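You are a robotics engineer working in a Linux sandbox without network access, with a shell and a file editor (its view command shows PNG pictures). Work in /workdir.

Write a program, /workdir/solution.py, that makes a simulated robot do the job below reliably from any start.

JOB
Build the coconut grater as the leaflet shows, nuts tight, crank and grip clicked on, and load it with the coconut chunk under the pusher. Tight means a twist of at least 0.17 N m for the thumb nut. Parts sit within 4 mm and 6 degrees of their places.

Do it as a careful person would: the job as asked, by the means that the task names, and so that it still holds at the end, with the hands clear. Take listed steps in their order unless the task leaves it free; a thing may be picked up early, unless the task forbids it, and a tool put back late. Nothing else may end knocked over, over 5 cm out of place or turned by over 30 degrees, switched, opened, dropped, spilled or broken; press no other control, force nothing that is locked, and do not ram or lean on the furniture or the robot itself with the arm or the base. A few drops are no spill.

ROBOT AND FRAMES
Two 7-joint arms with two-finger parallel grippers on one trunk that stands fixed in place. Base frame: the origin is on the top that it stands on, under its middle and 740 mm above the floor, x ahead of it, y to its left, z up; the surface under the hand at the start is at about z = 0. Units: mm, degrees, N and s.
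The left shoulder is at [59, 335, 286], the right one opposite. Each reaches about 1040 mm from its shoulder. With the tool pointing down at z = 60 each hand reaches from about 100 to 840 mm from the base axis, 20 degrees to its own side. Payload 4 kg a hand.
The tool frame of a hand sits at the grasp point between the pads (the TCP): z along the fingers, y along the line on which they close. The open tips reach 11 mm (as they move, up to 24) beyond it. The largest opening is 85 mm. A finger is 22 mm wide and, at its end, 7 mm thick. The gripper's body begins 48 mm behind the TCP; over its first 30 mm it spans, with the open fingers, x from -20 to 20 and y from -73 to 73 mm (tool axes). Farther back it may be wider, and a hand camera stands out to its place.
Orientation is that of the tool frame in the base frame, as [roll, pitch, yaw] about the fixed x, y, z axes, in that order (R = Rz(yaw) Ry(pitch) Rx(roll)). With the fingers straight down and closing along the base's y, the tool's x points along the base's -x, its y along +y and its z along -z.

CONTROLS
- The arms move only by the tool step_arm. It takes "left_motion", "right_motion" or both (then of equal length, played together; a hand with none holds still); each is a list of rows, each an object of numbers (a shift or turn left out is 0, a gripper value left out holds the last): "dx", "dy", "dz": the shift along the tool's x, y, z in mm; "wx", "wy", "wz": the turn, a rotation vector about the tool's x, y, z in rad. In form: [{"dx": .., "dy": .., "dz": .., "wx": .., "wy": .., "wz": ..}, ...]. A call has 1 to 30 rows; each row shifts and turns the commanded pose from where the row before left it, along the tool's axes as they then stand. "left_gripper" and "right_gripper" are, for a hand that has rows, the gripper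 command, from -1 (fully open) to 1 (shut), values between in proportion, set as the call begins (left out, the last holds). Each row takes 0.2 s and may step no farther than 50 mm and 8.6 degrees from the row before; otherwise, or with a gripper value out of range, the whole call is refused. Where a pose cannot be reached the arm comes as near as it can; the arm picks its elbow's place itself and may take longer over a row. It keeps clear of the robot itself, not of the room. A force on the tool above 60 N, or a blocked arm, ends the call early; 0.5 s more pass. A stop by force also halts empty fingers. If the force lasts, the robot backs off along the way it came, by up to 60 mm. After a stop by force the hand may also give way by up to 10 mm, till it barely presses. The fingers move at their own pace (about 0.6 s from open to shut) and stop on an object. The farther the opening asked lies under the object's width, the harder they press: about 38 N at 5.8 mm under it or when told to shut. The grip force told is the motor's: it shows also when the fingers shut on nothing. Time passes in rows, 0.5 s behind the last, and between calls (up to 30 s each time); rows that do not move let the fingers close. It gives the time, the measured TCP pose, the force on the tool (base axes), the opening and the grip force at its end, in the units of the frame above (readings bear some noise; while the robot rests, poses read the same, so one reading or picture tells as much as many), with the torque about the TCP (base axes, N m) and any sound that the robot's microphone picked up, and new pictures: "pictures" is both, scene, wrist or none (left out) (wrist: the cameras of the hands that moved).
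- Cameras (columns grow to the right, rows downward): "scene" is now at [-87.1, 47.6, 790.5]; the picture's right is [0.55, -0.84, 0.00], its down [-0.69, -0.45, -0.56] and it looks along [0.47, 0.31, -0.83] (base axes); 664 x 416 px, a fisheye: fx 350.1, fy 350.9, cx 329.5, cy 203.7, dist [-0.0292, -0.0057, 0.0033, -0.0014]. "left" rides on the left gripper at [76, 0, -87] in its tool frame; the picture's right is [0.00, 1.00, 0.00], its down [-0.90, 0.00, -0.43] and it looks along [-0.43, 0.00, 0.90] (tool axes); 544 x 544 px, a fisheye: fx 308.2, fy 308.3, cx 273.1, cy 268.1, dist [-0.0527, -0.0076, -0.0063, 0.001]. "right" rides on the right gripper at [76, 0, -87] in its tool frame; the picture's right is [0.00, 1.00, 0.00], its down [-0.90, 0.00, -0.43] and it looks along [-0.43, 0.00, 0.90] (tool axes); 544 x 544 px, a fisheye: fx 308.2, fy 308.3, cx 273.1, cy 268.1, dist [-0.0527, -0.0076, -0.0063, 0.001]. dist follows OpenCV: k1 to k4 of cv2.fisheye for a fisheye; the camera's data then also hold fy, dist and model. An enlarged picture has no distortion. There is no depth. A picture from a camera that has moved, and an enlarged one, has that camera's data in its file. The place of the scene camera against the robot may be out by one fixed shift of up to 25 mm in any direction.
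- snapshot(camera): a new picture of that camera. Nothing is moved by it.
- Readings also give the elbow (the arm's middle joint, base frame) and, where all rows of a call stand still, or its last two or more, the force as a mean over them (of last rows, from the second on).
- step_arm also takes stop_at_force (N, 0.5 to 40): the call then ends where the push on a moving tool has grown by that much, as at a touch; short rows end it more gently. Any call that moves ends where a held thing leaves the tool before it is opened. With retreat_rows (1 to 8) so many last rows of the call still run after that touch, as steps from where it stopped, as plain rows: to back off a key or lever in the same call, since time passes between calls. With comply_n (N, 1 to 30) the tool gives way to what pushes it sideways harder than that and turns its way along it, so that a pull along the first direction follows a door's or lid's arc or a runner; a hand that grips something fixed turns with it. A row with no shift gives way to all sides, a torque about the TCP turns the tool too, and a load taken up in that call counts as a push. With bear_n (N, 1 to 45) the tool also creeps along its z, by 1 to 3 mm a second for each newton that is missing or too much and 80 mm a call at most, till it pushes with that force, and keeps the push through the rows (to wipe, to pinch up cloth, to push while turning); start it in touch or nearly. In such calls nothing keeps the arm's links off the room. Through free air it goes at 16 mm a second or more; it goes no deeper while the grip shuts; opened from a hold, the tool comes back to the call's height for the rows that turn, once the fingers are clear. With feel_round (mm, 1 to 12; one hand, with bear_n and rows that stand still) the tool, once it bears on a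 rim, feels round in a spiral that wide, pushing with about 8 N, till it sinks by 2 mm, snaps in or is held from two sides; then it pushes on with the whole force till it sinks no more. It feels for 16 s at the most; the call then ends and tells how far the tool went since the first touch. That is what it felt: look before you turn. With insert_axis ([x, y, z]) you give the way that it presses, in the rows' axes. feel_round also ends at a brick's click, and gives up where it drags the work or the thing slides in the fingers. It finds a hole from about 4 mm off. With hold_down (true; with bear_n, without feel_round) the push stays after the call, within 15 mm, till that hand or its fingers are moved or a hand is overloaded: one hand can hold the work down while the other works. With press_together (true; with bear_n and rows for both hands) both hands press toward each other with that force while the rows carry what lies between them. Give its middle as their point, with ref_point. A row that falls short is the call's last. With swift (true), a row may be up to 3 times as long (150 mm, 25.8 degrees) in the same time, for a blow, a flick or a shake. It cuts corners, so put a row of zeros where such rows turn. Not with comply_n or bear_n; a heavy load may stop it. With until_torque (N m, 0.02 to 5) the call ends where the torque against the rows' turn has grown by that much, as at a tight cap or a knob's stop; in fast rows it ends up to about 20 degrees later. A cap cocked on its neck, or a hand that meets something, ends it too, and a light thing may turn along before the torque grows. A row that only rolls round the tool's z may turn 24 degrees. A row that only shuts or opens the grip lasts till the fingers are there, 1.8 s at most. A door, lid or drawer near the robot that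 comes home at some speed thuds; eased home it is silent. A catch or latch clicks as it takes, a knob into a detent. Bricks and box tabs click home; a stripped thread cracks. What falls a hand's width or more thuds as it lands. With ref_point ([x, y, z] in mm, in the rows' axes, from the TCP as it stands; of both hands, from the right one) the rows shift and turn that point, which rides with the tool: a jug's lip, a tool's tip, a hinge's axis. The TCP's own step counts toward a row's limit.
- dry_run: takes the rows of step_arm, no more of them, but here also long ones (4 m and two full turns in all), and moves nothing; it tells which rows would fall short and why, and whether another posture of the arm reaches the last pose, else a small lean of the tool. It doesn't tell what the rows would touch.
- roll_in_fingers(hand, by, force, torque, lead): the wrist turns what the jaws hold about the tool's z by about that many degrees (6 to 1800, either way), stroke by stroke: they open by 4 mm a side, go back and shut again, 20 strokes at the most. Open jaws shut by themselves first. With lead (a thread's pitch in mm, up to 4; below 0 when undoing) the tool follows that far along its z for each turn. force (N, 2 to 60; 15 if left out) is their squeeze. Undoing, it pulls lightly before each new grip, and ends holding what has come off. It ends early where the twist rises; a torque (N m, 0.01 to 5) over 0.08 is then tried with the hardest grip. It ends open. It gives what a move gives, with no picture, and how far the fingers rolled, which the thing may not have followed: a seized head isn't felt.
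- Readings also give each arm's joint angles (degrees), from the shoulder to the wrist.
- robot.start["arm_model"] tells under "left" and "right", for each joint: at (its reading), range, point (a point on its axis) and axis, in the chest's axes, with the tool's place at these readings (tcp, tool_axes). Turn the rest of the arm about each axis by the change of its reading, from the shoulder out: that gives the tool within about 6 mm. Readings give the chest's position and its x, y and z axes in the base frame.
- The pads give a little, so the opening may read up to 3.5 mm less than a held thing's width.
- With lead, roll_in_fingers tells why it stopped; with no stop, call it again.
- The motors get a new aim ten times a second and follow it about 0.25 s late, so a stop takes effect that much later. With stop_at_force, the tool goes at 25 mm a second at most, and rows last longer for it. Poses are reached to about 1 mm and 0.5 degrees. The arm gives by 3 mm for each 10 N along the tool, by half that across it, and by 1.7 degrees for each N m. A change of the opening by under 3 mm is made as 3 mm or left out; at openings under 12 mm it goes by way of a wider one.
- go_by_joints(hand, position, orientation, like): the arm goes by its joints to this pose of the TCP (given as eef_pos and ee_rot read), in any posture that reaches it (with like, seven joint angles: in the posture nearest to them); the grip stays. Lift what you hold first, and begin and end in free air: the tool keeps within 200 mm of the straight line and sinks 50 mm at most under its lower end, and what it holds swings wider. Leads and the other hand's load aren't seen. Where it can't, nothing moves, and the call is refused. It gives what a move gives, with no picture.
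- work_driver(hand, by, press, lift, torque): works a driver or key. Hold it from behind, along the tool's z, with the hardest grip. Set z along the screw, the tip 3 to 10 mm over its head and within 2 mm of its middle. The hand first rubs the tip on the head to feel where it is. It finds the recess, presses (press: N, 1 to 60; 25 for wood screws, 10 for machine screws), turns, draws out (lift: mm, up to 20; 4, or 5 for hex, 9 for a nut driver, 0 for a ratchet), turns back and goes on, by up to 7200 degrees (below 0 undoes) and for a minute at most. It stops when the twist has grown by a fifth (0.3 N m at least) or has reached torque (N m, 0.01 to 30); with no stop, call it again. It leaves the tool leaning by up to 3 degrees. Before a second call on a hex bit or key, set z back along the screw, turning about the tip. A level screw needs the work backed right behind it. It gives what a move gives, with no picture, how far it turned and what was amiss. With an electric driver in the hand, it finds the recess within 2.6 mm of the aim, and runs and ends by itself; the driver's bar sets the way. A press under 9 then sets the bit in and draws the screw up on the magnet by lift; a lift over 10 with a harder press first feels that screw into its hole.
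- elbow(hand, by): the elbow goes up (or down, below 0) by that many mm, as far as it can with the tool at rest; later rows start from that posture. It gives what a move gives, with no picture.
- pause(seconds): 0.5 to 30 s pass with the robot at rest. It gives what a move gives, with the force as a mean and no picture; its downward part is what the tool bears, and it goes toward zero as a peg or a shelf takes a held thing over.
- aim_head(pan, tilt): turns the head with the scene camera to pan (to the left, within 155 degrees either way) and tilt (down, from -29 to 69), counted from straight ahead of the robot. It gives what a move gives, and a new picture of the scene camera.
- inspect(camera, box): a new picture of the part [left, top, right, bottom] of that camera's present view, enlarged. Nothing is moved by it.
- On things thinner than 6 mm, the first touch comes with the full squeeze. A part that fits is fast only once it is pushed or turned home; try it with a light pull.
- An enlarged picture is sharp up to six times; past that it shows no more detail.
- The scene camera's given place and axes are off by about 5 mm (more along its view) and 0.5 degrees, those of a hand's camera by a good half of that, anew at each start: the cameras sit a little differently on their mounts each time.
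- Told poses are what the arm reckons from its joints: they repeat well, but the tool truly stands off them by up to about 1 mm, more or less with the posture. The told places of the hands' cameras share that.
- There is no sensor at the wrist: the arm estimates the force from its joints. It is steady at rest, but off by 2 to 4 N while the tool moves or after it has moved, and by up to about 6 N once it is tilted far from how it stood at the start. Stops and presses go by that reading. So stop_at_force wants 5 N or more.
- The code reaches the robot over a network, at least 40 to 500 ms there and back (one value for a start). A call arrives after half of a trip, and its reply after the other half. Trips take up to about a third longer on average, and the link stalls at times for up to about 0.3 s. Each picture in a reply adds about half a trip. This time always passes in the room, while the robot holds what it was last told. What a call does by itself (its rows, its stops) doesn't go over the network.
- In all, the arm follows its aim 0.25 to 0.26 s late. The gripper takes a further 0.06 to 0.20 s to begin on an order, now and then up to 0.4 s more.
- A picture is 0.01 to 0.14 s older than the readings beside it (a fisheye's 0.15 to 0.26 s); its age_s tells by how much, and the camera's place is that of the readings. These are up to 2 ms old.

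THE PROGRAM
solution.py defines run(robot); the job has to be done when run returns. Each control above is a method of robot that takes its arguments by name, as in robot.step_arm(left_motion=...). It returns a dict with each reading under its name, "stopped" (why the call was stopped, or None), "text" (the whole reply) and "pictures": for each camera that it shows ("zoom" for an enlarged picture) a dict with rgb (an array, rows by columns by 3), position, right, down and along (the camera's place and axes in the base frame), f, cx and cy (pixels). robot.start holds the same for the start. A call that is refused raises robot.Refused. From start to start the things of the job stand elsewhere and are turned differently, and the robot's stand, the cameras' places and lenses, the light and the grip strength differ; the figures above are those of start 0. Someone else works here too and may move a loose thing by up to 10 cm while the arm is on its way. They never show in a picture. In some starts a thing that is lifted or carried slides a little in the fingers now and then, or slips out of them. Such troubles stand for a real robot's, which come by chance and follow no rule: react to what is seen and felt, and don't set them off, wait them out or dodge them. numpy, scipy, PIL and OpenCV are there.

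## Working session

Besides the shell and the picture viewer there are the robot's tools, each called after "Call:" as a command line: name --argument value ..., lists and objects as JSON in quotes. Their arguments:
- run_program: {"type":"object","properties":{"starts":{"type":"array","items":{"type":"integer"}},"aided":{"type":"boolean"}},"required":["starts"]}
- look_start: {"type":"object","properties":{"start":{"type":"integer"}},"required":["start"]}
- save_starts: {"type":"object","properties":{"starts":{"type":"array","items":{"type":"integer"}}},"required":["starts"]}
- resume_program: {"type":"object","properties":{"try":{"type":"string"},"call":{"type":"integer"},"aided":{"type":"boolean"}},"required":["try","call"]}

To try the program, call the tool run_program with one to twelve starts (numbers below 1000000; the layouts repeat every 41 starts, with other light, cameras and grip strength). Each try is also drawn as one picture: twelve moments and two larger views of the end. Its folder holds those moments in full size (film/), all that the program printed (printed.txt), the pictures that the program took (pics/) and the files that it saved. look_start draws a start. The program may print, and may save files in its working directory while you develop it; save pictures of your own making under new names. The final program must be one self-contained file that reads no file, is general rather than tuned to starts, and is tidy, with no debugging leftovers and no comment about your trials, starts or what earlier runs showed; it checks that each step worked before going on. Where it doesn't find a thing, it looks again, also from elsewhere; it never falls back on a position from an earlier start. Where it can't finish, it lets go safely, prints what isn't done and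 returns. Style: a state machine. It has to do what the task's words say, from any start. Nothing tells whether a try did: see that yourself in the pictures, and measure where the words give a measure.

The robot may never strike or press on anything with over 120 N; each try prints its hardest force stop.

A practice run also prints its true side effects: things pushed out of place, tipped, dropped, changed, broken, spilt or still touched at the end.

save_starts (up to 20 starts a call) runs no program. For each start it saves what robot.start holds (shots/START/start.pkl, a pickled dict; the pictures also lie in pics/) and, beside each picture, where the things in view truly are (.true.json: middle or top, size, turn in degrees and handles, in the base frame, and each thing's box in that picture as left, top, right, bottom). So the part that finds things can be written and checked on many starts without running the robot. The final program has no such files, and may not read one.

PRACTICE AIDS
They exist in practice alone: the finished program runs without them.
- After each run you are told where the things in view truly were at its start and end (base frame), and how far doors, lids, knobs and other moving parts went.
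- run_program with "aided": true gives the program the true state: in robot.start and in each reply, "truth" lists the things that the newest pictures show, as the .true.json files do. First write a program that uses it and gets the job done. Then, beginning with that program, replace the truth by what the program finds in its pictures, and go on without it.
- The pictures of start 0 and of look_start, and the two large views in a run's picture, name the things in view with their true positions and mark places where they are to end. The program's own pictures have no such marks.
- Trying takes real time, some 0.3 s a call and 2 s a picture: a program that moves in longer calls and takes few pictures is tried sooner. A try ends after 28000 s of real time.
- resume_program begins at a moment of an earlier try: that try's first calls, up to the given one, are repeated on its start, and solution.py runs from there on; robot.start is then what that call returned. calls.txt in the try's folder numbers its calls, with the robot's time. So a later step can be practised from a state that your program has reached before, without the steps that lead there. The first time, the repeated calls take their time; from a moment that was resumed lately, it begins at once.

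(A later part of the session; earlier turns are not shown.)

```bash
cd /workdir; cat src/i_choice.py; cat dev/hook.py dev/build.py dev/lg.sh
```

```text
# ----------------------------------------------------------------------------
# Choosing which hand takes a part how, and whether it is set down on the way.
# ----------------------------------------------------------------------------

LOOK = shift(0, 0, -105)
HOVER = shift(-20, 0, -65)
LEAD_IN = 9.0
STROKE = 30.0
CHUTE_GRASPS = grasps((0, 0, 62), -Z, Y, 41.5, 14, (-30, -45, -15), spare=20, best_tilt=-30)

CRAMPED = 12.0
SET_DOWN_PRICE = 6.0
FAILURE_PRICE = 4.0


@dataclass
class Plan:
    """A hand, its grasp, which of the part's like sides it is used on, and the postures at the path's ends.

    spot: the pose in which the part is to be set down. helper: the plan for the other hand to steady the grater.
    """
    arm: Arm
    grasp: Grasp
    turned: np.ndarray
    first: np.ndarray
    last: np.ndarray
    price: float
    spot: np.ndarray = None
    helper: 'Plan' = None


@dataclass
class Ways:
    """Paths of the tool, each for one place of the part, one of its like sides and one of the grasps."""
    grasps: list
    paths: np.ndarray
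    place: np.ndarray
    turned: np.ndarray
    grasp: np.ndarray
    prices: np.ndarray = None

    def priced(self, part, carrying, around, built):
        """Prices the paths by the room that they leave the hand, and its load between the keys carrying."""
        self.prices = np.full(len(self.paths), np.inf)
        for k in np.unique(self.grasp):
            grasp, live = self.grasps[k], np.flatnonzero(self.grasp == k)
            hand, load = hand_spheres(grasp.opening), cover(part.kind.solids, inverse(grasp.tool)) - (0, 0, 0, 6)
            live = live[above_table(self.paths[live], np.concatenate([hand, hand_spheres(grasp.width)])) > 0.3]
            self.prices[live] = grasp.cost / 2
            for spheres, keys, solids, wanted in ((hand, slice(None), around, 20), (hand, slice(None), built, 5),
                                                  (load, carrying, around, 16)):
                live = live[np.isfinite(self.prices[live])]
                if len(live):
                    self.prices[live] += 2 * crowding(room_for(self.paths[live, keys], spheres, solids), wanted)
        return self


class Options:
    """The postures in which an arm can follow ways."""

    def __init__(self, arm, ways, solids, helper=None):
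        found = postures(arm, ways.paths, ways.prices, solids, 5000)
        self.arm, self.ways, self.helper = arm, ways, helper
        self.path, self.first, self.last, self.price = found.path, found.first, found.last, found.price
        self.place, self.grasp = ways.place[self.path], ways.grasp[self.path]

    def cheapest(self, places=1):
        """The least price for each place and grasp."""
        table = np.full((places, len(self.ways.grasps)), np.inf)
        np.minimum.at(table, (self.place, self.grasp), self.price)
        return table

    def plans(self, onward=0.0, spots=None):
        """The best few plans from where the arm is, at most two for a path."""
        totals = self.price + onward + effort(self.arm.joints[None], self.first)[0]
        chosen = []
        for k in np.argsort(totals)[:200]:
            if np.isfinite(totals[k]) and len(chosen) < 8 and (self.path[chosen] == self.path[k]).sum() < 2:
                chosen.append(k)
        return [Plan(self.arm, self.ways.grasps[self.grasp[k]], self.ways.turned[self.path[k]], self.first[k], self.last[k],
                     totals[k], None if spots is None else spots[self.place[k]], self.helper) for k in chosen]


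def lifted(tool):
    return moved(tool, max(70, 210 - tool[2, 3]) * Z)


def drawn_out(part, tool):
    """Where the tool goes once it has the part: up, or back out of the seat if the part is stuck on its way in."""
    off = part.pose[:3, 3] - part.target[:3, 3] if part.host is not None and part.host.fitted else 1000 * Z
    if np.linalg.norm(np.cross(off, part.way if part.host is None else part.inward)) < 6 and np.linalg.norm(off) < part.travel:
        return moved(tool, -part.inward * (part.travel + LEAD_IN))
    return lifted(tool)


def table_ways(scene, part, grasps, places=None):
    """Paths that take the part from where it lies, or from other places; backward, they put it there."""
    turns = np.array(part.kind.symmetries)
    tools = (part.pose[None] if places is None else places)[:, None, None] @ turns[:, None] @ np.array([g.tool for g in grasps])
    place, side, grasp = np.nonzero((tools[..., 2, 2] < -0.25) & (np.abs(tools[..., 2, 1]) < 0.45))
    paths = [(T @ LOOK, T, drawn_out(part, T) if places is None else lifted(T)) for T in tools[place, side, grasp]]
    ways = Ways(grasps, np.reshape(paths, (-1, 3, 4, 4)), place, turns[side], grasp)
    return ways.priced(part, slice(1, 3), scene.around(part), scene.built(part))


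def fit_path(part, home):
    """The tool's poses for a fitting: hovering, about to enter, letting go, drawn back."""
    before = moved(home, -part.inward * (part.travel + LEAD_IN))
    if part.fastening == 'drops':
        mouth = apply(part.host.pose, part.host.kind.shape.high * Z)[2]
        home = moved(home, (mouth + 3 - apply(home, Shape(pads(24)).corners)[:, 2].min()) * Z)
    return before @ HOVER, before, home, home @ LOOK


def fit_ways(scene, part, grasps, beside):
    turns = np.array(part.turns or part.kind.symmetries)
    homes = part.target @ turns[:, None] @ np.array([g.tool for g in grasps])
    side, grasp = np.nonzero((homes[..., 2, 2] < 0.1) & [g.fitting for g in grasps])
    paths = np.reshape([fit_path(part, home) for home in homes[side, grasp]], (-1, 4, 4, 4))
    ways = Ways(grasps, paths, np.zeros(len(paths), int), turns[side], grasp)
    ways.priced(part, slice(0, 3), scene.around(part) + beside, scene.built(part))
    if part.fastening == 'screws':
        ways.paths = np.concatenate([paths, paths[:, 2:3] @ turn(Z, STROKE), paths[:, 2:3] @ turn(Z, -STROKE)], 1)
    return ways


def steady_plans(scene, part, arm):
    """Ways to hold the grater by its chute, leaning away from the crank."""
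    hood = scene.hood
    paths = np.array([(hood.ideal @ g.tool @ LOOK, hood.ideal @ g.tool) for g in CHUTE_GRASPS])
    count = len(paths)
    ways = Ways(CHUTE_GRASPS, paths, np.zeros(count, int), np.tile(np.eye(4), (count, 1, 1)), np.arange(count))
    ways.priced(hood, slice(0, 2), scene.around(part), Solids())
    return Options(arm, ways, scene.around(part) + scene.built(part)).plans()


def free_places(scene, part):
    """Poses in which the part could lie on free patches of the table."""
    cells = GRID[::6, ::6][(scene.area & (GRID[..., 0] > 60))[::6, ::6]]
    solids = scene.around(part) + scene.workspace()
    room = solids.clearance(cells[:, None] + np.array([10, 60, 150])[:, None] * Z, np.zeros(3), 200) - part.kind.shape.radius
    merit = np.where(room > 10, np.minimum(room, 85) - 0.06 * np.linalg.norm(cells - (340, 0, 0), axis=1), -np.inf)
    places = []
    for _ in range(3):
        if np.isfinite(merit.max()):
            cell = cells[merit.argmax()]
            merit[np.linalg.norm(cells - cell, axis=1) < 160] = -np.inf
            for rest in part.kind.rests:
                period = 360 / len(part.kind.symmetries) if abs(rest[2, 2]) > 0.99 else 360
                places += [pose(cell) @ turn(Z, yaw) @ rest for yaw in np.arange(0, period, 45)]
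    return np.reshape(places, (-1, 4, 4))


class Planner:
    """Finds the ways to handle one part."""

    def __init__(self, scene, part, arms):
        self.scene, self.part, self.arms = scene, part, arms
        self.due = part is scene.due
        self.later = scene.ahead(part)

    def other(self, arm):
        return self.arms[arm is self.arms[0]]

    def options(self, arm, ways):
        other = self.other(arm)
        return Options(arm, ways, self.scene.around(self.part) + self.scene.built(self.part) + arm_solids(other, other.rest))

    def fittings(self, arm, grasps):
        """The options for fitting the part when it is due, the other hand steadying the grater for a click."""
        scene, other = self.later, self.other(arm)
        part = scene.parts[self.scene.parts.index(self.part)]
        helpers = steady_plans(scene, part, other)[::2] if part.fastening == 'clicks' else [None]
        tried = []
        for helper in helpers or [None]:
            beside = arm_solids(other, other.rest, *((helper.first, helper.last) if helper else ()))
            ways = fit_ways(scene, part, grasps, beside)
            ways.prices += helper.price / 2 if helper else 0.0 if helpers else np.inf
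            tried.append(Options(arm, ways, scene.around(part) + scene.built(part) + beside, helper))
            if tried[-1].cheapest().min() < CRAMPED / 2:
                break
        return min(tried, key=lambda options: options.cheapest().min())

    def penalties(self, arm):
        """For each grasp, a price for the times that it has failed with this arm."""
        return np.array([FAILURE_PRICE * sum(side == arm.side and g is grasp for side, g in self.part.failures)
                         for grasp in self.part.kind.grasps])

    def stops(self):
        """Poses to set the part down in, the price of going on from each, and the prices of each arm and grasp there."""
        grasps, places = self.part.kind.grasps, free_places(self.scene, self.part)
        ways = table_ways(self.scene, self.part, grasps, places)
        there = np.array([self.options(arm, ways).cheapest(len(places)) for arm in self.arms])
        fitting = np.array([self.fittings(arm, grasps).cheapest() + self.penalties(arm) for arm in self.arms])
        fitting = fitting if self.due else np.minimum(fitting, 40)
        onward = SET_DOWN_PRICE + (there + fitting).min((0, 2))
        again = (there + onward[:, None]).min(1, keepdims=True, initial=np.inf)
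        return places, SET_DOWN_PRICE + (there + np.minimum(fitting, again)).min((0, 2)), there

    def fetchings(self):
        ways = table_ways(self.scene, self.part, self.part.kind.grasps)
        return [self.options(arm, ways) for arm in self.arms]

    def fetch_price(self):
        return min(options.cheapest().min() for options in self.fetchings())

    def fetch_plans(self):
        """Ways to fetch the part from which the job can go on, the best first."""
        fetchings, plans = self.fetchings(), []
        for fetch in fetchings:
            fetch.price += self.penalties(fetch.arm)[fetch.grasp] + (0.0 if self.other(fetch.arm).resting else 0.7)
            if self.part is self.scene.base:
                plans += fetch.plans()
            elif self.due and len(fetch.path):
                fitting, onward = self.fittings(fetch.arm, self.part.kind.grasps), np.full(len(fetch.path), np.inf)
                for k in np.intersect1d(fetch.grasp, fitting.grasp):
                    a, b = fetch.grasp == k, fitting.grasp == k
                    onward[a] = (effort(fetch.last[a], fitting.first[b]) + fitting.price[b]).min(1)
                plans += fetch.plans(onward)
        cramped = min((plan.price for plan in plans), default=np.inf) > CRAMPED
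        if cramped and not self.part.fitted and any(len(fetch.path) for fetch in fetchings):
            _, onward, there = self.stops()
            for fetch, prices in zip(fetchings, there):
                plans += fetch.plans((prices + onward[:, None]).min(0, initial=np.inf)[fetch.grasp])
        return sorted(plans, key=lambda plan: plan.price)

    def carry_plans(self, arm, grasp):
        """Ways to fit or set down the part that the arm holds, the best first."""
        plans = self.fittings(arm, [grasp]).plans() if self.due and grasp.fitting else []
        if not plans or plans[0].price > CRAMPED / 2 + SET_DOWN_PRICE:
            places, onward, _ = self.stops()
            ways = table_ways(self.scene, self.part, [grasp], places)
            ways.paths = ways.paths[:, ::-1]
            putting = self.options(arm, ways)
            plans += putting.plans(np.minimum(onward, 100)[putting.place], places)
        return sorted(plans, key=lambda plan: plan.price)


def building_price(scene, arms, base):
    """The price of the hardest sideways fitting with the base at that pose, were no loose part in the way."""
    scene = scene.ahead(scene.base)
    scene.move(scene.base, base)
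    for part in scene.parts[1:]:
        part.pose = None
    worst = 0.0
    for part in scene.parts[:0:-1]:
        if abs((part.host.ideal[:3, :3] @ part.way)[2]) < 0.5 and np.isfinite(worst):
            planner = Planner(scene, part, arms)
            worst = max(worst, min(planner.fittings(arm, part.kind.grasps).cheapest().min() for arm in arms))
    return worst


def better_base(scene, arms):
    """A pose close by for the base, if the grater can hardly be built where it stands."""
    base = scene.base
    best, least = None, building_price(scene, arms, base.pose) - SET_DOWN_PRICE
    if least < CRAMPED - SET_DOWN_PRICE:
        return None
    poses = np.array([moved(base.pose @ turn(Z, yaw), reach * level(way)) for yaw in (0, 12, -12, 24, -24)
                      for reach, way in [(0, 0)] + [(r, w) for r in (20, 40) for w in range(0, 360, 45)]])
    fixed = scene.furniture + scene.clutter
    sides = np.array([(40, -140, 40, 0), (200, 0, 80, 0), (230, 0, 200, 0)])
    room = sum(fixed.clearance(placed(point[None], poses), np.zeros(1), 90) for point in sides)
    paths = np.stack([np.tile(base.pose, (len(poses), 1, 1)), poses], 1)
    plate = cover(base.kind.solids[:1], np.eye(4))
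    room -= np.where(room_for(paths, plate, fixed) > 2, 0, np.inf) + 25 * (room_for(paths, plate, scene.around()) < 2)
    for T in poses[np.argsort(-room)[:8]]:
        price = building_price(scene, arms, T)
        if price < least:
            best, least = T, price
    return best


def in_the_way(scene, goal):
    """The loose parts that the base would run into on its way to that pose."""
    path, plate = np.array([[scene.base.pose, goal]]), cover(scene.base.kind.solids[:1], np.eye(4))
    return [part for part in scene.parts if not part.fitted and room_for(path, plate, scene.solids(lambda p: p is part))[0] < 2]


def cornered(scene, part, arms):
    """Tells whether the grater, as it grows, will shut in a part that is still easy to take."""
    later = scene.ahead(part)
    then = Planner(later, later.parts[scene.parts.index(part)], arms).fetch_price()
    part.checked = then < CRAMPED or part.moves >= 2
    return not part.checked and Planner(scene, part, arms).fetch_price() + SET_DOWN_PRICE < then


def blockers(scene, part, arms):
    """The loose parts that stand near a part or its seat: first those whose removal alone makes way."""
    def distance(other):
        return min(np.linalg.norm((other.middle - point)[:2]) for point in (part.middle, part.target[:3, 3] - 60 * part.inward))

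    near = sorted((p for p in scene.parts if not p.fitted and p is not part and p.moves < 3 and distance(p) < 200), key=distance)
    for other in near:
        trial = scene.ahead(part)
        trial.parts[scene.parts.index(other)].pose = None
        if Planner(trial, trial.due, arms).fetch_plans():
            yield other
    yield from (other for other in near if not other.moves)



# ================= dev hook =================
import pickle, base64, traceback, time as _time, zlib, io
from PIL import Image
np.set_printoptions(precision=1,suppress=True,linewidth=200)
DEV=dict(calls=0,pics=0,link=None,verbose=False,truth={},quiet=False)
LOG=open('log.txt','w',buffering=1)
def P(*a): print('[%d %.0fs]'%(DEV['calls'],DEV['link'].readings['time']),*a,file=LOG)
_print=print
def print(*a,**k):
    if k: return _print(*a,**k)
    _print('[%d]'%DEV['calls'],*a); P('!!',*a)
def show(T):
    return '%s rpy%s'%(T[:3,3].round(1),Rotation.from_matrix(T[:3,:3]).as_euler('xyz',degrees=True).round(1))
def delta(A,B):
    return 'd%s r%s'%((B[:3,3]-A[:3,3]).round(1),np.degrees(Rotation.from_matrix(B[:3,:3]@A[:3,:3].T).as_rotvec()).round(1))
_call=Link.call
def call(self,control,**a):
    t0=self.readings['time']; q0={h:np.array(self.readings[h+'_joint angles']) for h in('left','right')}
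    try: r=_call(self,control,**a)
    except Exception as e:
        P('REFUSED',control,str(e)[:150]); raise
    DEV['calls']+=1
    extra=[l[:90] for l in r['text'].split('\n') if not l.startswith(('time','left_','right_','chest','head','left joints','right joints','truth'))]
    if control=='go_by_joints':
        h=a['hand']; q=np.array(r[h+'_joint angles'])
        if DEV['verbose'] or r['stopped'] or abs(q-a['like']).max()>4 or 'heard' in r['text']: P('  go',h,'dq %.0f'%abs(q-q0[h]).max(),'off %.1f'%abs(q-a['like']).max(),q.round(),r[h+'_eef_pos'],extra)
    elif control=='step_arm':
        for h in('left','right'):
          if h+'_motion' in a:
            if extra or r['stopped'] or DEV['verbose'] or 'stop_at_force' in a or DEV['state'] in('CLICK','STEADY') or (DEV['state']=='GRASP' and r[h+'_grip_force']>3):
                P('  step',h,len(a[h+'_motion']),{k[-7:]:round(v,2) if isinstance(v,float) else v for k,v in a.items() if 'motion' not in k},r[h+'_eef_pos'],'F',r[h+'_wrist_force'],'w',r[h+'_grip_width'],r[h+'_grip_force'],extra or '')
    elif control not in('inspect','snapshot','aim_head'):
        h=a.get('hand','left')
        P('  ',control,'pos',r[h+'_eef_pos'],r[h+'_ee_rot'],'w',r[h+'_grip_width'],extra)
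    return r
Link.call=call
def overlay(view,items):
    im=view.rgb.copy()
    for shape,T,col in items:
        p,_,s=shape.outline(apply(inverse(T),view.eye),700); w=apply(T,p); w=w[unhidden(w,view.eye,view.screens)]
        for u in view.project(w):
            if 0<=u[0]<im.shape[1]-1 and 0<=u[1]<im.shape[0]-1: im[int(round(u[1])),int(round(u[0]))]=col
    return im
_locate=locate
def near_truth(name,mid):
    ts=[t for t in DEV['link'].readings.get('truth',[]) if t['name'].endswith(name) and 'top' not in t['name'] and 'mill' not in t['name']]
    if not ts: return ''
    t=min(ts,key=lambda t:np.linalg.norm(t['centre']-mid)); return 'err%s y%s t%s'%((mid-t['centre']).round(1),t.get('yaw'),t.get('tilt'))
def locate(views,shape,guess,spread,frame=None,**k):
    T,s=_locate(views,shape,guess,spread,frame,**k)
    job=DEV.get('job'); name=next((p.kind.label for p in job.scene.parts if p.kind.shape is shape),'group').split()[-1]
    if not DEV['quiet']:
        DEV['pics']+=1
        P('  locate',name,'%.2f'%s,delta(guess,T),near_truth(name,apply(T,shape.middle)),'#%d'%DEV['pics'])
        Image.fromarray(overlay(views[0],[(shape,T,(0,0,255))])).save('L%03d_%s.jpg'%(DEV['pics'],name),quality=85)
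    return T,s
_recognise=recognise
def recognise(view,blob,wanted):
    DEV['quiet']=True; s=_recognise(view,blob,wanted); DEV['quiet']=False; DEV['pics']+=1
    name=s.kind.label.split()[-1] if s else 'none'
    P('  blob',blob.mean(0)[:2].round(),len(blob),name,'%.2f'%s.merit if s else '',near_truth(name,s.middle) if s else '','#%d'%DEV['pics'])
    Image.fromarray(overlay(view,[(s.kind.shape,s.pose,(0,0,255))] if s else [])).save('R%03d_%s.jpg'%(DEV['pics'],name),quality=80)
    return s
_preference=preference
def preference(*a):
    v=_preference(*a); P('  preference %.0f'%v); return v
_merit_of=merit_of
def merit_of(*a):
    v=_merit_of(*a)
    if not DEV['quiet']: P('  merit %.2f'%v)
    return v
def fixed(job):
    d={('cls',k):v for k,v in globals().items() if isinstance(v,type)}
    d['link',]=job.link
    for a in job.arms: d['chain',a.side]=a.chain; d['lens',a.side]=a.lens
    for p in job.scene.parts:
        d['kind',p.kind.label]=p.kind
        for i,g in enumerate(p.kind.grasps): d['grasp',p.kind.label,i]=g
    for i,g in enumerate(CHUTE_GRASPS): d['chute',i]=g
    return d
def save_state(job,state):
    ids={id(v):k for k,v in fixed(job).items()}
    class Pk(pickle.Pickler):
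        def persistent_id(s,o): return repr(ids[id(o)]) if id(o) in ids else None
    b=io.BytesIO(); Pk(b,2).dump(dict(state=state.name,calls=DEV['calls'],job=vars(job),heard=job.link.heard))
    open('state_%04d_%s.pkl'%(DEV['calls'],state.name),'wb').write(zlib.compress(b.getvalue()))
def load_state(job,data):
    objs={repr(k):v for k,v in fixed(job).items()}
    class Up(pickle.Unpickler):
        def persistent_load(s,k): return objs[k]
    d=Up(io.BytesIO(zlib.decompress(data))).load(); vars(job).update(d['job']); DEV['calls']=d['calls']; job.link.heard=d['heard']
    for p,q in zip(job.scene.parts,leaflet()):
        for k in('seat','travel','play','turns'): setattr(p,k,getattr(q,k))
    return State[d['state']]
def wrap_states(cls):
    for st in State:
        n=st.name.lower()
        if hasattr(cls,n):
            def make(f,st):
                def g(self):
                    DEV['state']=st.name
                    if st.name in('CHOOSE','GRASP','CARRY','ALIGN','INSERT','SCREW','CLICK','VERIFY','RECOVER','STEADY','SEARCH','FINISH'): save_state(self,st)
                    pl=self.plan
                    P(st.name,self.part.kind.label if self.part and st.name not in('CHOOSE','STUDY','SEARCH') else '',
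                      '%s %.1f %s'%(pl.arm.side,pl.price,pl.arm.tool[:3,2].round(2).tolist()) if st.name in('GRASP','ALIGN','SET_DOWN') else '')
                    if DEV.get('stop') and DEV['stop'](self,st): return State.DONE
                    return f(self)
                return g
            setattr(cls,n,make(getattr(cls,n),st))
class Resumed:
    def __init__(s,robot,first):
        s.__dict__['r']=robot; s.__dict__['start']={**first,**robot.start,'pictures':first['pictures']}
    def __getattr__(s,n): return getattr(s.r,n)
def run(robot):
    cls=globals().get('DevJob',Job); wrap_states(cls)
    blob=globals().get('BLOB') and pickle.loads(zlib.decompress(base64.b64decode(BLOB)))
    if blob: robot=Resumed(robot,blob['first'])
    else:
        first=dict(robot.start); first['pictures']={k:{**v,'rgb':np.zeros_like(v['rgb'])} for k,v in first['pictures'].items()}; first.pop('truth',None)
        pickle.dump(first,open('first.pkl','wb'))
    job=cls(robot); DEV['job']=job; DEV['link']=job.link
    if blob: pickle.dump(blob['first'],open('first.pkl','wb'))
    t=_time.process_time()
    try:
        if blob:
            st=load_state(job,blob['state'])
            if hasattr(job,'resumed'): st=job.resumed(st) or st
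            job.run(st)
        else: job.run()
    except Exception: print(traceback.format_exc()[-900:])
    P('end; cpu %.0f s'%(_time.process_time()-t))
"""build.py [dev|exp.py] [run:start:call[:STATE]]  -> solution.py ; no args = final program"""
import sys,glob,pickle,base64,zlib
src=''.join(open(f).read() for f in sorted(glob.glob('/workdir/src/*.py')))
args=sys.argv[1:]
if args:
    src+=open('/workdir/dev/hook.py').read()
    for a in args:
        if a.endswith('.py'): src+='\n'+open('/workdir/dev/'+a).read()
        elif ':' in a:
            r,s,c,*st=a.split(':'); d=glob.glob(f'/workdir/runs/{int(r):03d}_start{s}')[0]
            f=sorted(glob.glob(f'{d}/state_{int(c):04d}_{st[0] if st else "*"}.pkl'))[0]; print(f)
            blob=dict(first=pickle.load(open(d+'/first.pkl','rb')),state=open(f,'rb').read())
            src+='\nBLOB=%r\n'%base64.b64encode(zlib.compress(pickle.dumps(blob))).decode()
compile(src,'solution.py','exec')
open('/workdir/solution.py','w').write(src); print(len(src.split('\n')),'lines')
#!/bin/bash
# lg.sh run start from to
awk -v a=$3 -v b=$4 '{c=substr($1,2)+0; if(c>=a&&c<=b) print}' /workdir/runs/$(printf %03d $1)_start$2/log.txt | sed -e 's/np.float64//g' -e 's/  */ /g' -e "s/stopped in row \([0-9]*\) ([a-z]* hand): /stop\1 /" -e 's/the force on the tool changed by as much as was asked.*/force/' | cut -c1-${5:-170}
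```

```bash
cd /workdir; dev/lg.sh 39 0 95 182 190
```

```text
[95 298s] locate bowl 0.73 d[ 0. 1. -0.3] r[-0.2 -0.1 -0.3] err[-0.8 0.9 -0.8] y-156.0 t1 #49
[96 301s] ALIGN catch bowl left 0.3 [-0.17, 0.0, -0.99]
[97 301s] locate base 0.80 d[-0.5 0.9 0.3] r[ 0. 0. -0.2] err[-1. 1.9 -0.4] y-91.0 t0 #50
[98 301s] locate bowl 0.88 d[0. 0. 0.2] r[0.2 0. 0. ] err[-1.2 0.6 -0.7] y-157.0 t1 #51
[98 301s] locate base 0.82 d[ 0.1 -0.4 -0. ] r[0. 0. 0.1] err[-0.9 1.5 -0.5] y-91.0 t0 #52
[98 301s] INSERT catch bowl 
[100 305s] step left 5 {'t_force': 8} [477.9, 232.5, 66.2] F [-1.1, -0.5, 5.0] w 5.3 35.6 
[100 305s] RELEASE catch bowl 
[104 311s] VERIFY catch bowl 
[105 311s] locate bowl 0.58 d[0.8 1.7 0.4] r[0. 0.4 0. ] err[-1.3 1.2 -0.7] y-159.0 t0 #53
[105 311s] CHOOSE 
[105 311s] APPROACH post 
[106 313s] GRASP post left 0.4 [-0.0, -0.0, -1.0]
[108 315s] locate post 0.96 d[-1.3 3.3 -0. ] r[ 0. 0. -0.3] err[-0.8 0.5 -1.1] y112.0 t0 #54
[110 317s] locate post 0.93 d[-0. -0.1 0. ] r[ 0. 0. -0.1] err[-0.8 0.4 -1.1] y112.0 t0 #55
[111 320s] step left 9 {'t_force': 10} [528.0, 353.4, 86.1] F [-2.8, -0.7, 1.8] w 42.1 0.1 
[112 321s] step left 3 {'gripper': 1.0} [527.9, 353.5, 86.0] F [-2.6, -0.7, 1.9] w 28.1 37.8 
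[112 321s] LIFT post 
[114 325s] CARRY post 
[115 325s] locate post 0.99 d[-0.3 -0.1 -0.4] r[ 0.2 -0.3 0.2] err[-1.2 0.3 -0.3] y112.0 t1 #56
[116 327s] ALIGN post left 0.3 [-0.01, 0.0, -1.0]
[117 327s] locate base 0.80 d[0.2 0.7 0.2] r[0. 0. 0.1] err[-0.7 2.3 -0.2] y-91.0 t0 #57
[118 327s] locate post 0.97 d[ 0.4 0.6 -0.1] r[-0.1 0. 0.1] err[-0.3 0.7 -0.8] y89.0 t0 #58
[118 327s] locate base 0.87 d[-0.2 -0. 0. ] r[ 0.1 0. -0. ] err[-0.8 2.2 -0.2] y-91.0 t0 #59
[118 327s] INSERT post 
[120 333s] step left 12 {'t_force': 8} [433.8, 160.9, 102.2] F [-2.4, 1.1, 4.1] w 28.1 38.0 
[120 333s] RELEASE post 
[124 339s] VERIFY post 
[125 339s] locate post 0.89 d[0. 0.5 0.7] r[ 0.3 0. -0.8] err[-0.5 1.3 -1. ] y88.0 t0 #60
[125 339s] CHOOSE 
[125 339s] APPROACH lock pin 
[127 346s] go right dq 14 off 7.9 [ 10. -1. -12. 72. 4. 84. -0.] [457.4, -189.7, 530.5] []
[129 350s] GRASP lock pin right 4.7 [0.0, 0.0, -1.0]
[131 352s] locate pin 0.91 d[-0. -2.3 -0. ] r[0. 0. 0.1] err[ 0.6 -2. -0. ] y180.0 t0 #61
[133 354s] locate pin 0.86 d[-0.1 -0.2 -0.1] r[0. 0. 0.8] err[ 0.7 -2.2 -0.1] y180.0 t0 #62
[134 357s] step right 10 {'t_force': 10} [160.0, 182.6, 26.2] F [-0.6, -0.9, -1.2] w 32.0 0.1 
[135 359s] step right 3 {'gripper': 1.0} [160.0, 182.7, 26.4] F [-0.6, -1.0, -0.8] w 17.9 37.8 
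[135 359s] LIFT lock pin 
[137 363s] step right 9 {} [161.3, 182.4, 174.1] F [-0.3, -1.0, -0.7] w 0.0 28.6 ['heard: thud', 'stop6 the held thing left the tool; the commanded pose is now the']
[137 363s] !! lift: the right arm did not get through
[137 363s] RECOVER lock pin 
[139 367s] step right 8 {'t_force': 25} [161.5, 182.7, 210.1] F [0.4, -0.3, -1.3] w 32.0 0.0 
[139 367s] CHOOSE 
[139 367s] SEARCH 
[142 369s] blob [159. 164.] 108 pin 1.17 err[ 1.1 -2.6 -0. ] y180.0 t0 #63
[143 369s] blob [ -3. 315.] 29 pin 0.34 err[-157.3 167.7 26.5] y180.0 t0 #64
[143 369s] CHOOSE 
[143 369s] APPROACH lock pin 
[144 373s] GRASP lock pin right 3.3 [-0.0, 0.0, -1.0]
[146 374s] locate pin 0.92 d[-1.3 -0.2 -0.1] r[ 0. 0. -1.3] err[-0.5 -2.8 -0.1] y180.0 t0 #65
[148 376s] locate pin 0.89 d[-0.1 0.1 -0. ] r[ 0. 0. -0.] err[-0.6 -2.8 -0.2] y180.0 t0 #66
[149 379s] step right 10 {'t_force': 10} [159.8, 182.2, 26.9] F [0.4, 0.2, 1.0] w 32.0 0.2 
[150 381s] step right 3 {'gripper': 1.0} [159.8, 182.1, 26.7] F [0.3, 0.0, 0.2] w 17.9 38.1 
[150 381s] LIFT lock pin 
[152 386s] CARRY lock pin 
[153 386s] locate pin 0.93 d[-0.1 -0.4 -0.4] r[ 0.7 -0.1 0.2] err[ 0.6 -3.5 -1.2] y179.0 t0 #67
[155 393s] ALIGN lock pin right 2.1 [0.01, 0.01, -1.0]
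[156 393s] locate base 0.70 d[ 0.3 -1.7 -0.1] r[ 0. -0. 0.1] err[-0.5 0.5 -0.4] y-91.0 t0 #68
[157 393s] locate pin 0.77 d[-0.2 -0.2 -1.4] r[ 0.2 1.6 -0.3] err[ 2.9 -0.8 -0.7] y-92.0 t2 #69
[157 393s] locate base 0.69 d[0.2 0.1 0. ] r[ 0. 0. -0.] err[-0.3 0.7 -0.3] y-91.0 t0 #70
[157 393s] INSERT lock pin 
[159 400s] step right 18 {'t_force': 8} [399.2, 160.6, 50.0] F [-1.1, -0.6, -0.4] w 17.9 38.3 
[159 400s] RELEASE lock pin 
[163 406s] VERIFY lock pin 
[164 406s] locate pin 0.75 d[-1.1 -0.4 -0.4] r[-4.4 0.4 -0.8] err[ 1.9 -0.9 -2.2] y-91.0 t3 #71
[164 406s] CHOOSE 
[164 406s] APPROACH drum cradle 
[165 411s] GRASP drum cradle right 1.6 [0.0, -0.0, -1.0]
[167 412s] locate cradle 0.86 d[-0.4 -0.6 -0.2] r[0. 0. 0.] err[ 0.5 -1. -0.3] y20.0 t0 #72
[169 415s] locate cradle 0.87 d[-0.2 -0.4 -0. ] r[0. 0. 0.] err[ 0.3 -1.4 -0.4] y20.0 t0 #73
[170 418s] step right 10 {'t_force': 10} [295.3, 295.9, 33.6] F [-0.2, -0.6, -0.1] w 72.0 0.0 
[171 419s] step right 3 {'gripper': 1.0} [295.4, 296.0, 34.0] F [-0.1, -0.6, -0.1] w 55.9 37.9 
[171 419s] LIFT drum cradle 
[173 424s] CARRY drum cradle 
[174 424s] locate cradle 0.85 d[ 0.2 -0.3 -0.5] r[-0.2 -0.2 0.2] err[ 0.6 -2.2 -0.9] y20.0 t0 #74
[176 431s] ALIGN drum cradle right 0.6 [0.01, 0.01, -1.0]
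[177 431s] locate base 0.76 d[ 0. -1.4 -0.1] r[-0. 0. 0.2] err[-0.3 -0.7 -0.4] y-91.0 t0 #75
[178 431s] locate cradle 0.74 d[-0.4 -0.2 -0.6] r[ 0. -0. 0.2] err[-1.4 -0.9 0. ] y-92.0 t1 #76
[178 431s] locate post 0.00 d[0. 0. 0.] r[-0. 0. 0.] err[ 0.2 -1.8 -1.9] y88.0 t0 #77
[178 431s] locate post 0.00 d[0. 0. 0.] r[ 0. -0. -0.] err[ 0.3 -1.6 -1.2] y88.0 t0 #78
[178 431s] !! align: the post is not where it was
[178 431s] RECOVER drum cradle 
[178 431s] CARRY drum cradle 
[179 431s] locate cradle 0.79 d[-0. -0. -0.6] r[ 0.2 -0.3 0.1] err[-1.6 -1.1 -0.6] y-92.0 t1 #79
[180 438s] SET_DOWN drum cradle right 6.7 [-0.65, 0.0, -0.76]
[181 438s] locate cradle 0.80 d[ 0. -0.4 -0.1] r[ 0. 0.2 -0. ] err[-1.8 -0.5 1. ] y-90.0 t41 #80
```

```bash
cd /workdir; dev/lg.sh 39 12 120 200 190
```

```text
[120 351s] ALIGN post right 0.7 [-0.26, -0.01, -0.97]
[121 351s] locate base 0.69 d[-2.4 -3.5 0.4] r[-0. 0. 0.6] err[-2.3 -1.3 -0.1] y-91.0 t0 #60
[122 351s] locate post 0.96 d[-0.6 -0.1 0.9] r[0.1 0.1 0.1] err[-0.9 -0.6 1.5] y88.0 t0 #61
[122 351s] locate base 0.77 d[ 0. -0.2 0.2] r[-0.1 0. 0.1] err[-2.3 -1.5 0.1] y-91.0 t0 #62
[122 351s] INSERT post 
[124 358s] step right 12 {'t_force': 8} [427.3, 68.5, 104.7] F [-0.1, -2.9, -4.0] w 28.1 32.6 ['stop12 force
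[124 358s] !! insert: the post stopped 3 mm short of its seat
[124 358s] RECOVER post 
[125 360s] step right 8 {'t_force': 25} [427.2, 67.3, 141.6] F [0.5, -1.2, -3.6] w 28.1 32.9 
[126 364s] step right 14 {'t_force': 25} [424.5, 68.9, 208.8] F [-0.2, -1.4, -4.8] w 28.1 32.6 
[126 364s] CARRY post 
[127 364s] locate post 0.98 d[ 0.3 -0.7 -0.6] r[-0.6 -0.2 0.1] err[-0.6 -0.9 0.9] y89.0 t0 #63
[128 365s] ALIGN post right 0.4 [-0.26, 0.0, -0.97]
[129 365s] locate base 0.78 d[ 0.1 -0.3 0. ] r[ 0. -0. -0.1] err[-2.2 -1.8 0.1] y-91.0 t0 #64
[130 365s] locate post 0.95 d[ 0.2 -0.5 -0.3] r[-0. 0. 0.] err[-1. -1.2 0.5] y89.0 t1 #65
[130 365s] locate base 0.80 d[0.1 0.1 0. ] r[-0.1 0.1 -0. ] err[-2.1 -1.7 0.1] y-91.0 t0 #66
[130 365s] INSERT post 
[132 372s] step right 12 {'t_force': 8} [427.9, 67.2, 104.4] F [2.2, -1.0, -1.0] w 28.1 33.3 ['stop12 force
[132 372s] RELEASE post 
[136 379s] VERIFY post 
[137 379s] locate post 0.95 d[-0.2 -0.5 1.2] r[-0.1 0.1 0.3] err[-1.7 -1. -0.1] y89.0 t0 #67
[137 379s] CHOOSE 
[137 379s] APPROACH lock pin 
[138 384s] GRASP lock pin right 12.7 [-0.22, 0.15, -0.97]
[140 386s] locate pin 0.88 d[-1.9 0.7 0. ] r[0. 0. 0.2] err[-3.4 1.4 0.1] y58.0 t0 #68
[142 388s] locate pin 0.94 d[ 0. -0. 0.2] r[-0. 0. 0.9] err[-3.5 1.1 0.2] y58.0 t0 #69
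[143 391s] step right 9 {'t_force': 10} [261.5, 220.1, 27.0] F [0.4, -1.6, -1.6] w 32.4 0.0 
[144 393s] step right 3 {'gripper': 1.0} [261.4, 220.1, 27.0] F [0.2, -1.9, -1.3] w 18.0 32.8 
[144 393s] LIFT lock pin 
[146 398s] CARRY lock pin 
[147 398s] locate pin 0.91 d[-0.9 -1.3 0. ] r[0.2 0.2 0.5] err[-3.4 1.3 0.2] y58.0 t0 #70
[150 412s] ALIGN lock pin right 12.7 [0.25, -0.0, -0.97]
[151 412s] locate base 0.60 d[2.7 3.3 0.1] r[-0. -0. -0.2] err[0.6 1.7 0.2] y-91.0 t0 #71
[152 412s] locate pin 0.92 d[-0.2 1.2 -0. ] r[-0.1 -0.4 -0.1] err[ 3. 1.7 -0.1] y-91.0 t1 #72
[152 412s] locate base 0.60 d[-0.2 0.2 -0. ] r[-0. -0. 0.1] err[0.4 1.9 0.2] y-91.0 t0 #73
[152 412s] INSERT lock pin 
[154 416s] step right 18 {'t_force': 8} [333.9, 69.6, 50.8] F [1.7, -1.7, 2.3] w 18.0 32.8 ['stop4 force
[154 416s] !! insert: the lock pin stopped 54 mm short of its seat
[154 416s] RECOVER lock pin 
[155 418s] step right 2 {'t_force': 25} [330.1, 69.8, 50.7] F [3.8, -2.7, 5.4] w 18.0 32.7 
[156 421s] step right 14 {'t_force': 25} [331.2, 69.0, 114.8] F [0.5, -2.6, -1.1] w 18.0 33.2 
[156 421s] CARRY lock pin 
[157 421s] locate pin 0.90 d[0. 0.1 0.1] r[-0.1 0.5 -0.2] err[ 3.1 2.4 -0.3] y-91.0 t1 #74
[161 431s] ALIGN lock pin right 12.3 [0.25, -0.0, -0.97]
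[162 431s] locate base 0.61 d[0.3 0. 0.1] r[ 0. -0. -0.] err[0.7 1.9 0.2] y-91.0 t0 #75
[163 431s] locate pin 0.91 d[0.3 0.1 0.3] r[-0.2 0. -0.1] err[2.8 2.2 0.1] y-91.0 t0 #76
[163 431s] locate base 0.64 d[-0.2 -0.1 -0. ] r[-0. -0. -0.] err[0.5 1.9 0.2] y-91.0 t0 #77
[163 431s] INSERT lock pin 
[165 436s] step right 18 {'t_force': 8} [332.5, 70.4, 50.7] F [2.7, -0.3, 3.0] w 18.0 32.7 ['stop3 force
[165 436s] !! insert: the lock pin stopped 55 mm short of its seat
[165 436s] RECOVER lock pin 
[166 437s] step right 2 {'t_force': 25} [330.1, 70.0, 50.4] F [5.4, -0.7, 7.8] w 18.0 32.5 
[167 440s] step right 14 {'t_force': 25} [330.5, 68.7, 113.7] F [1.9, -0.8, -1.7] w 18.0 33.2 
[167 440s] CARRY lock pin 
[168 440s] locate pin 0.90 d[-0.7 0.2 -0.3] r[-0. 0.5 0.1] err[3.1 2.7 0.6] y-91.0 t1 #78
[172 451s] ALIGN lock pin right 13.0 [0.26, -0.0, -0.97]
[173 451s] locate base 0.60 d[0.3 0.1 0. ] r[ 0. 0. -0.] err[0.8 2. 0.2] y-91.0 t0 #79
[174 451s] locate pin 0.89 d[ 0.5 -0.2 0.7] r[-0.1 -0.2 -0.2] err[3.1 2.1 0.6] y-92.0 t1 #80
[174 451s] locate base 0.59 d[-0.1 0.1 -0. ] r[-0. -0. 0.] err[0.6 2.1 0.2] y-91.0 t0 #81
[174 451s] INSERT lock pin 
[176 458s] step right 18 {'t_force': 8} [388.0, 68.4, 48.8] F [-2.0, -1.1, 2.3] w 18.0 32.8 
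[176 458s] RELEASE lock pin 
[180 465s] VERIFY lock pin 
[181 465s] locate pin 0.76 d[-0.6 0.3 0.4] r[-2.7 -0.6 -0.8] err[ 2.3 2.3 -0.5] y-91.0 t3 #82
[181 465s] CHOOSE 
[181 465s] APPROACH drum cradle 
[185 477s] GRASP drum cradle left 1.9 [-0.0, 0.0, -1.0]
[187 479s] locate cradle 0.84 d[ 3.2 -0.8 -0.1] r[ 0. 0. -0.1] err[ 0.1 -0.2 -0.1] y-85.0 t0 #83
[189 481s] locate cradle 0.90 d[-0. -0.5 0.1] r[0. 0. 0.] err[ 0.1 -0.7 -0.1] y-85.0 t0 #84
[190 484s] step left 9 {'t_force': 10} [400.6, 270.7, 34.0] F [-0.9, -0.3, 0.9] w 72.4 0.0 
[191 486s] step left 3 {'gripper': 1.0} [400.6, 270.6, 34.2] F [-0.8, -0.8, 0.4] w 56.2 32.8 
[191 486s] LIFT drum cradle 
[193 490s] CARRY drum cradle 
[194 490s] locate cradle 0.85 d[-0.3 -0.8 -0.3] r[ 0.2 0.1 -0.2] err[-0.8 0.2 -0.8] y-85.0 t0 #85
[195 493s] ALIGN drum cradle left 0.4 [-0.01, -0.01, -1.0]
[196 493s] locate base 0.73 d[-0.4 -1.5 0.1] r[0. 0. 0.1] err[0.2 0.5 0.3] y-91.0 t0 #86
[197 493s] locate cradle 0.82 d[-0.6 0.1 -0.2] r[-0.1 0.1 -0.1] err[-1.8 -0.2 -1.4] y-91.0 t1 #87
[197 493s] locate post 0.00 d[0. 0. 0.] r[-0. 0. -0.] err[-0.5 0.7 -1. ] y89.0 t0 #88
[197 493s] locate post 0.00 d[0. 0. 0.] r[ 0. -0. 0.] err[-0.6 0.3 0.2] y89.0 t0 #89
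[197 493s] !! align: the post is not where it was
[197 493s] RECOVER drum cradle 
[197 493s] CARRY drum cradle 
[198 493s] locate cradle 0.82 d[0. 0. 0.2] r[0.1 0.2 0.2] err[-1.7 -0.2 -1.1] y-91.0 t1 #90
[199 502s] SET_DOWN drum cradle left 6.5 [-0.65, -0.01, -0.76]
[200 502s] locate cradle 0.80 d[ 0.2 -0.7 -0.6] r[ 0.2 0.1 -0.1] err[-1. -1.1 0.2] y-90.0 t41 #91
```

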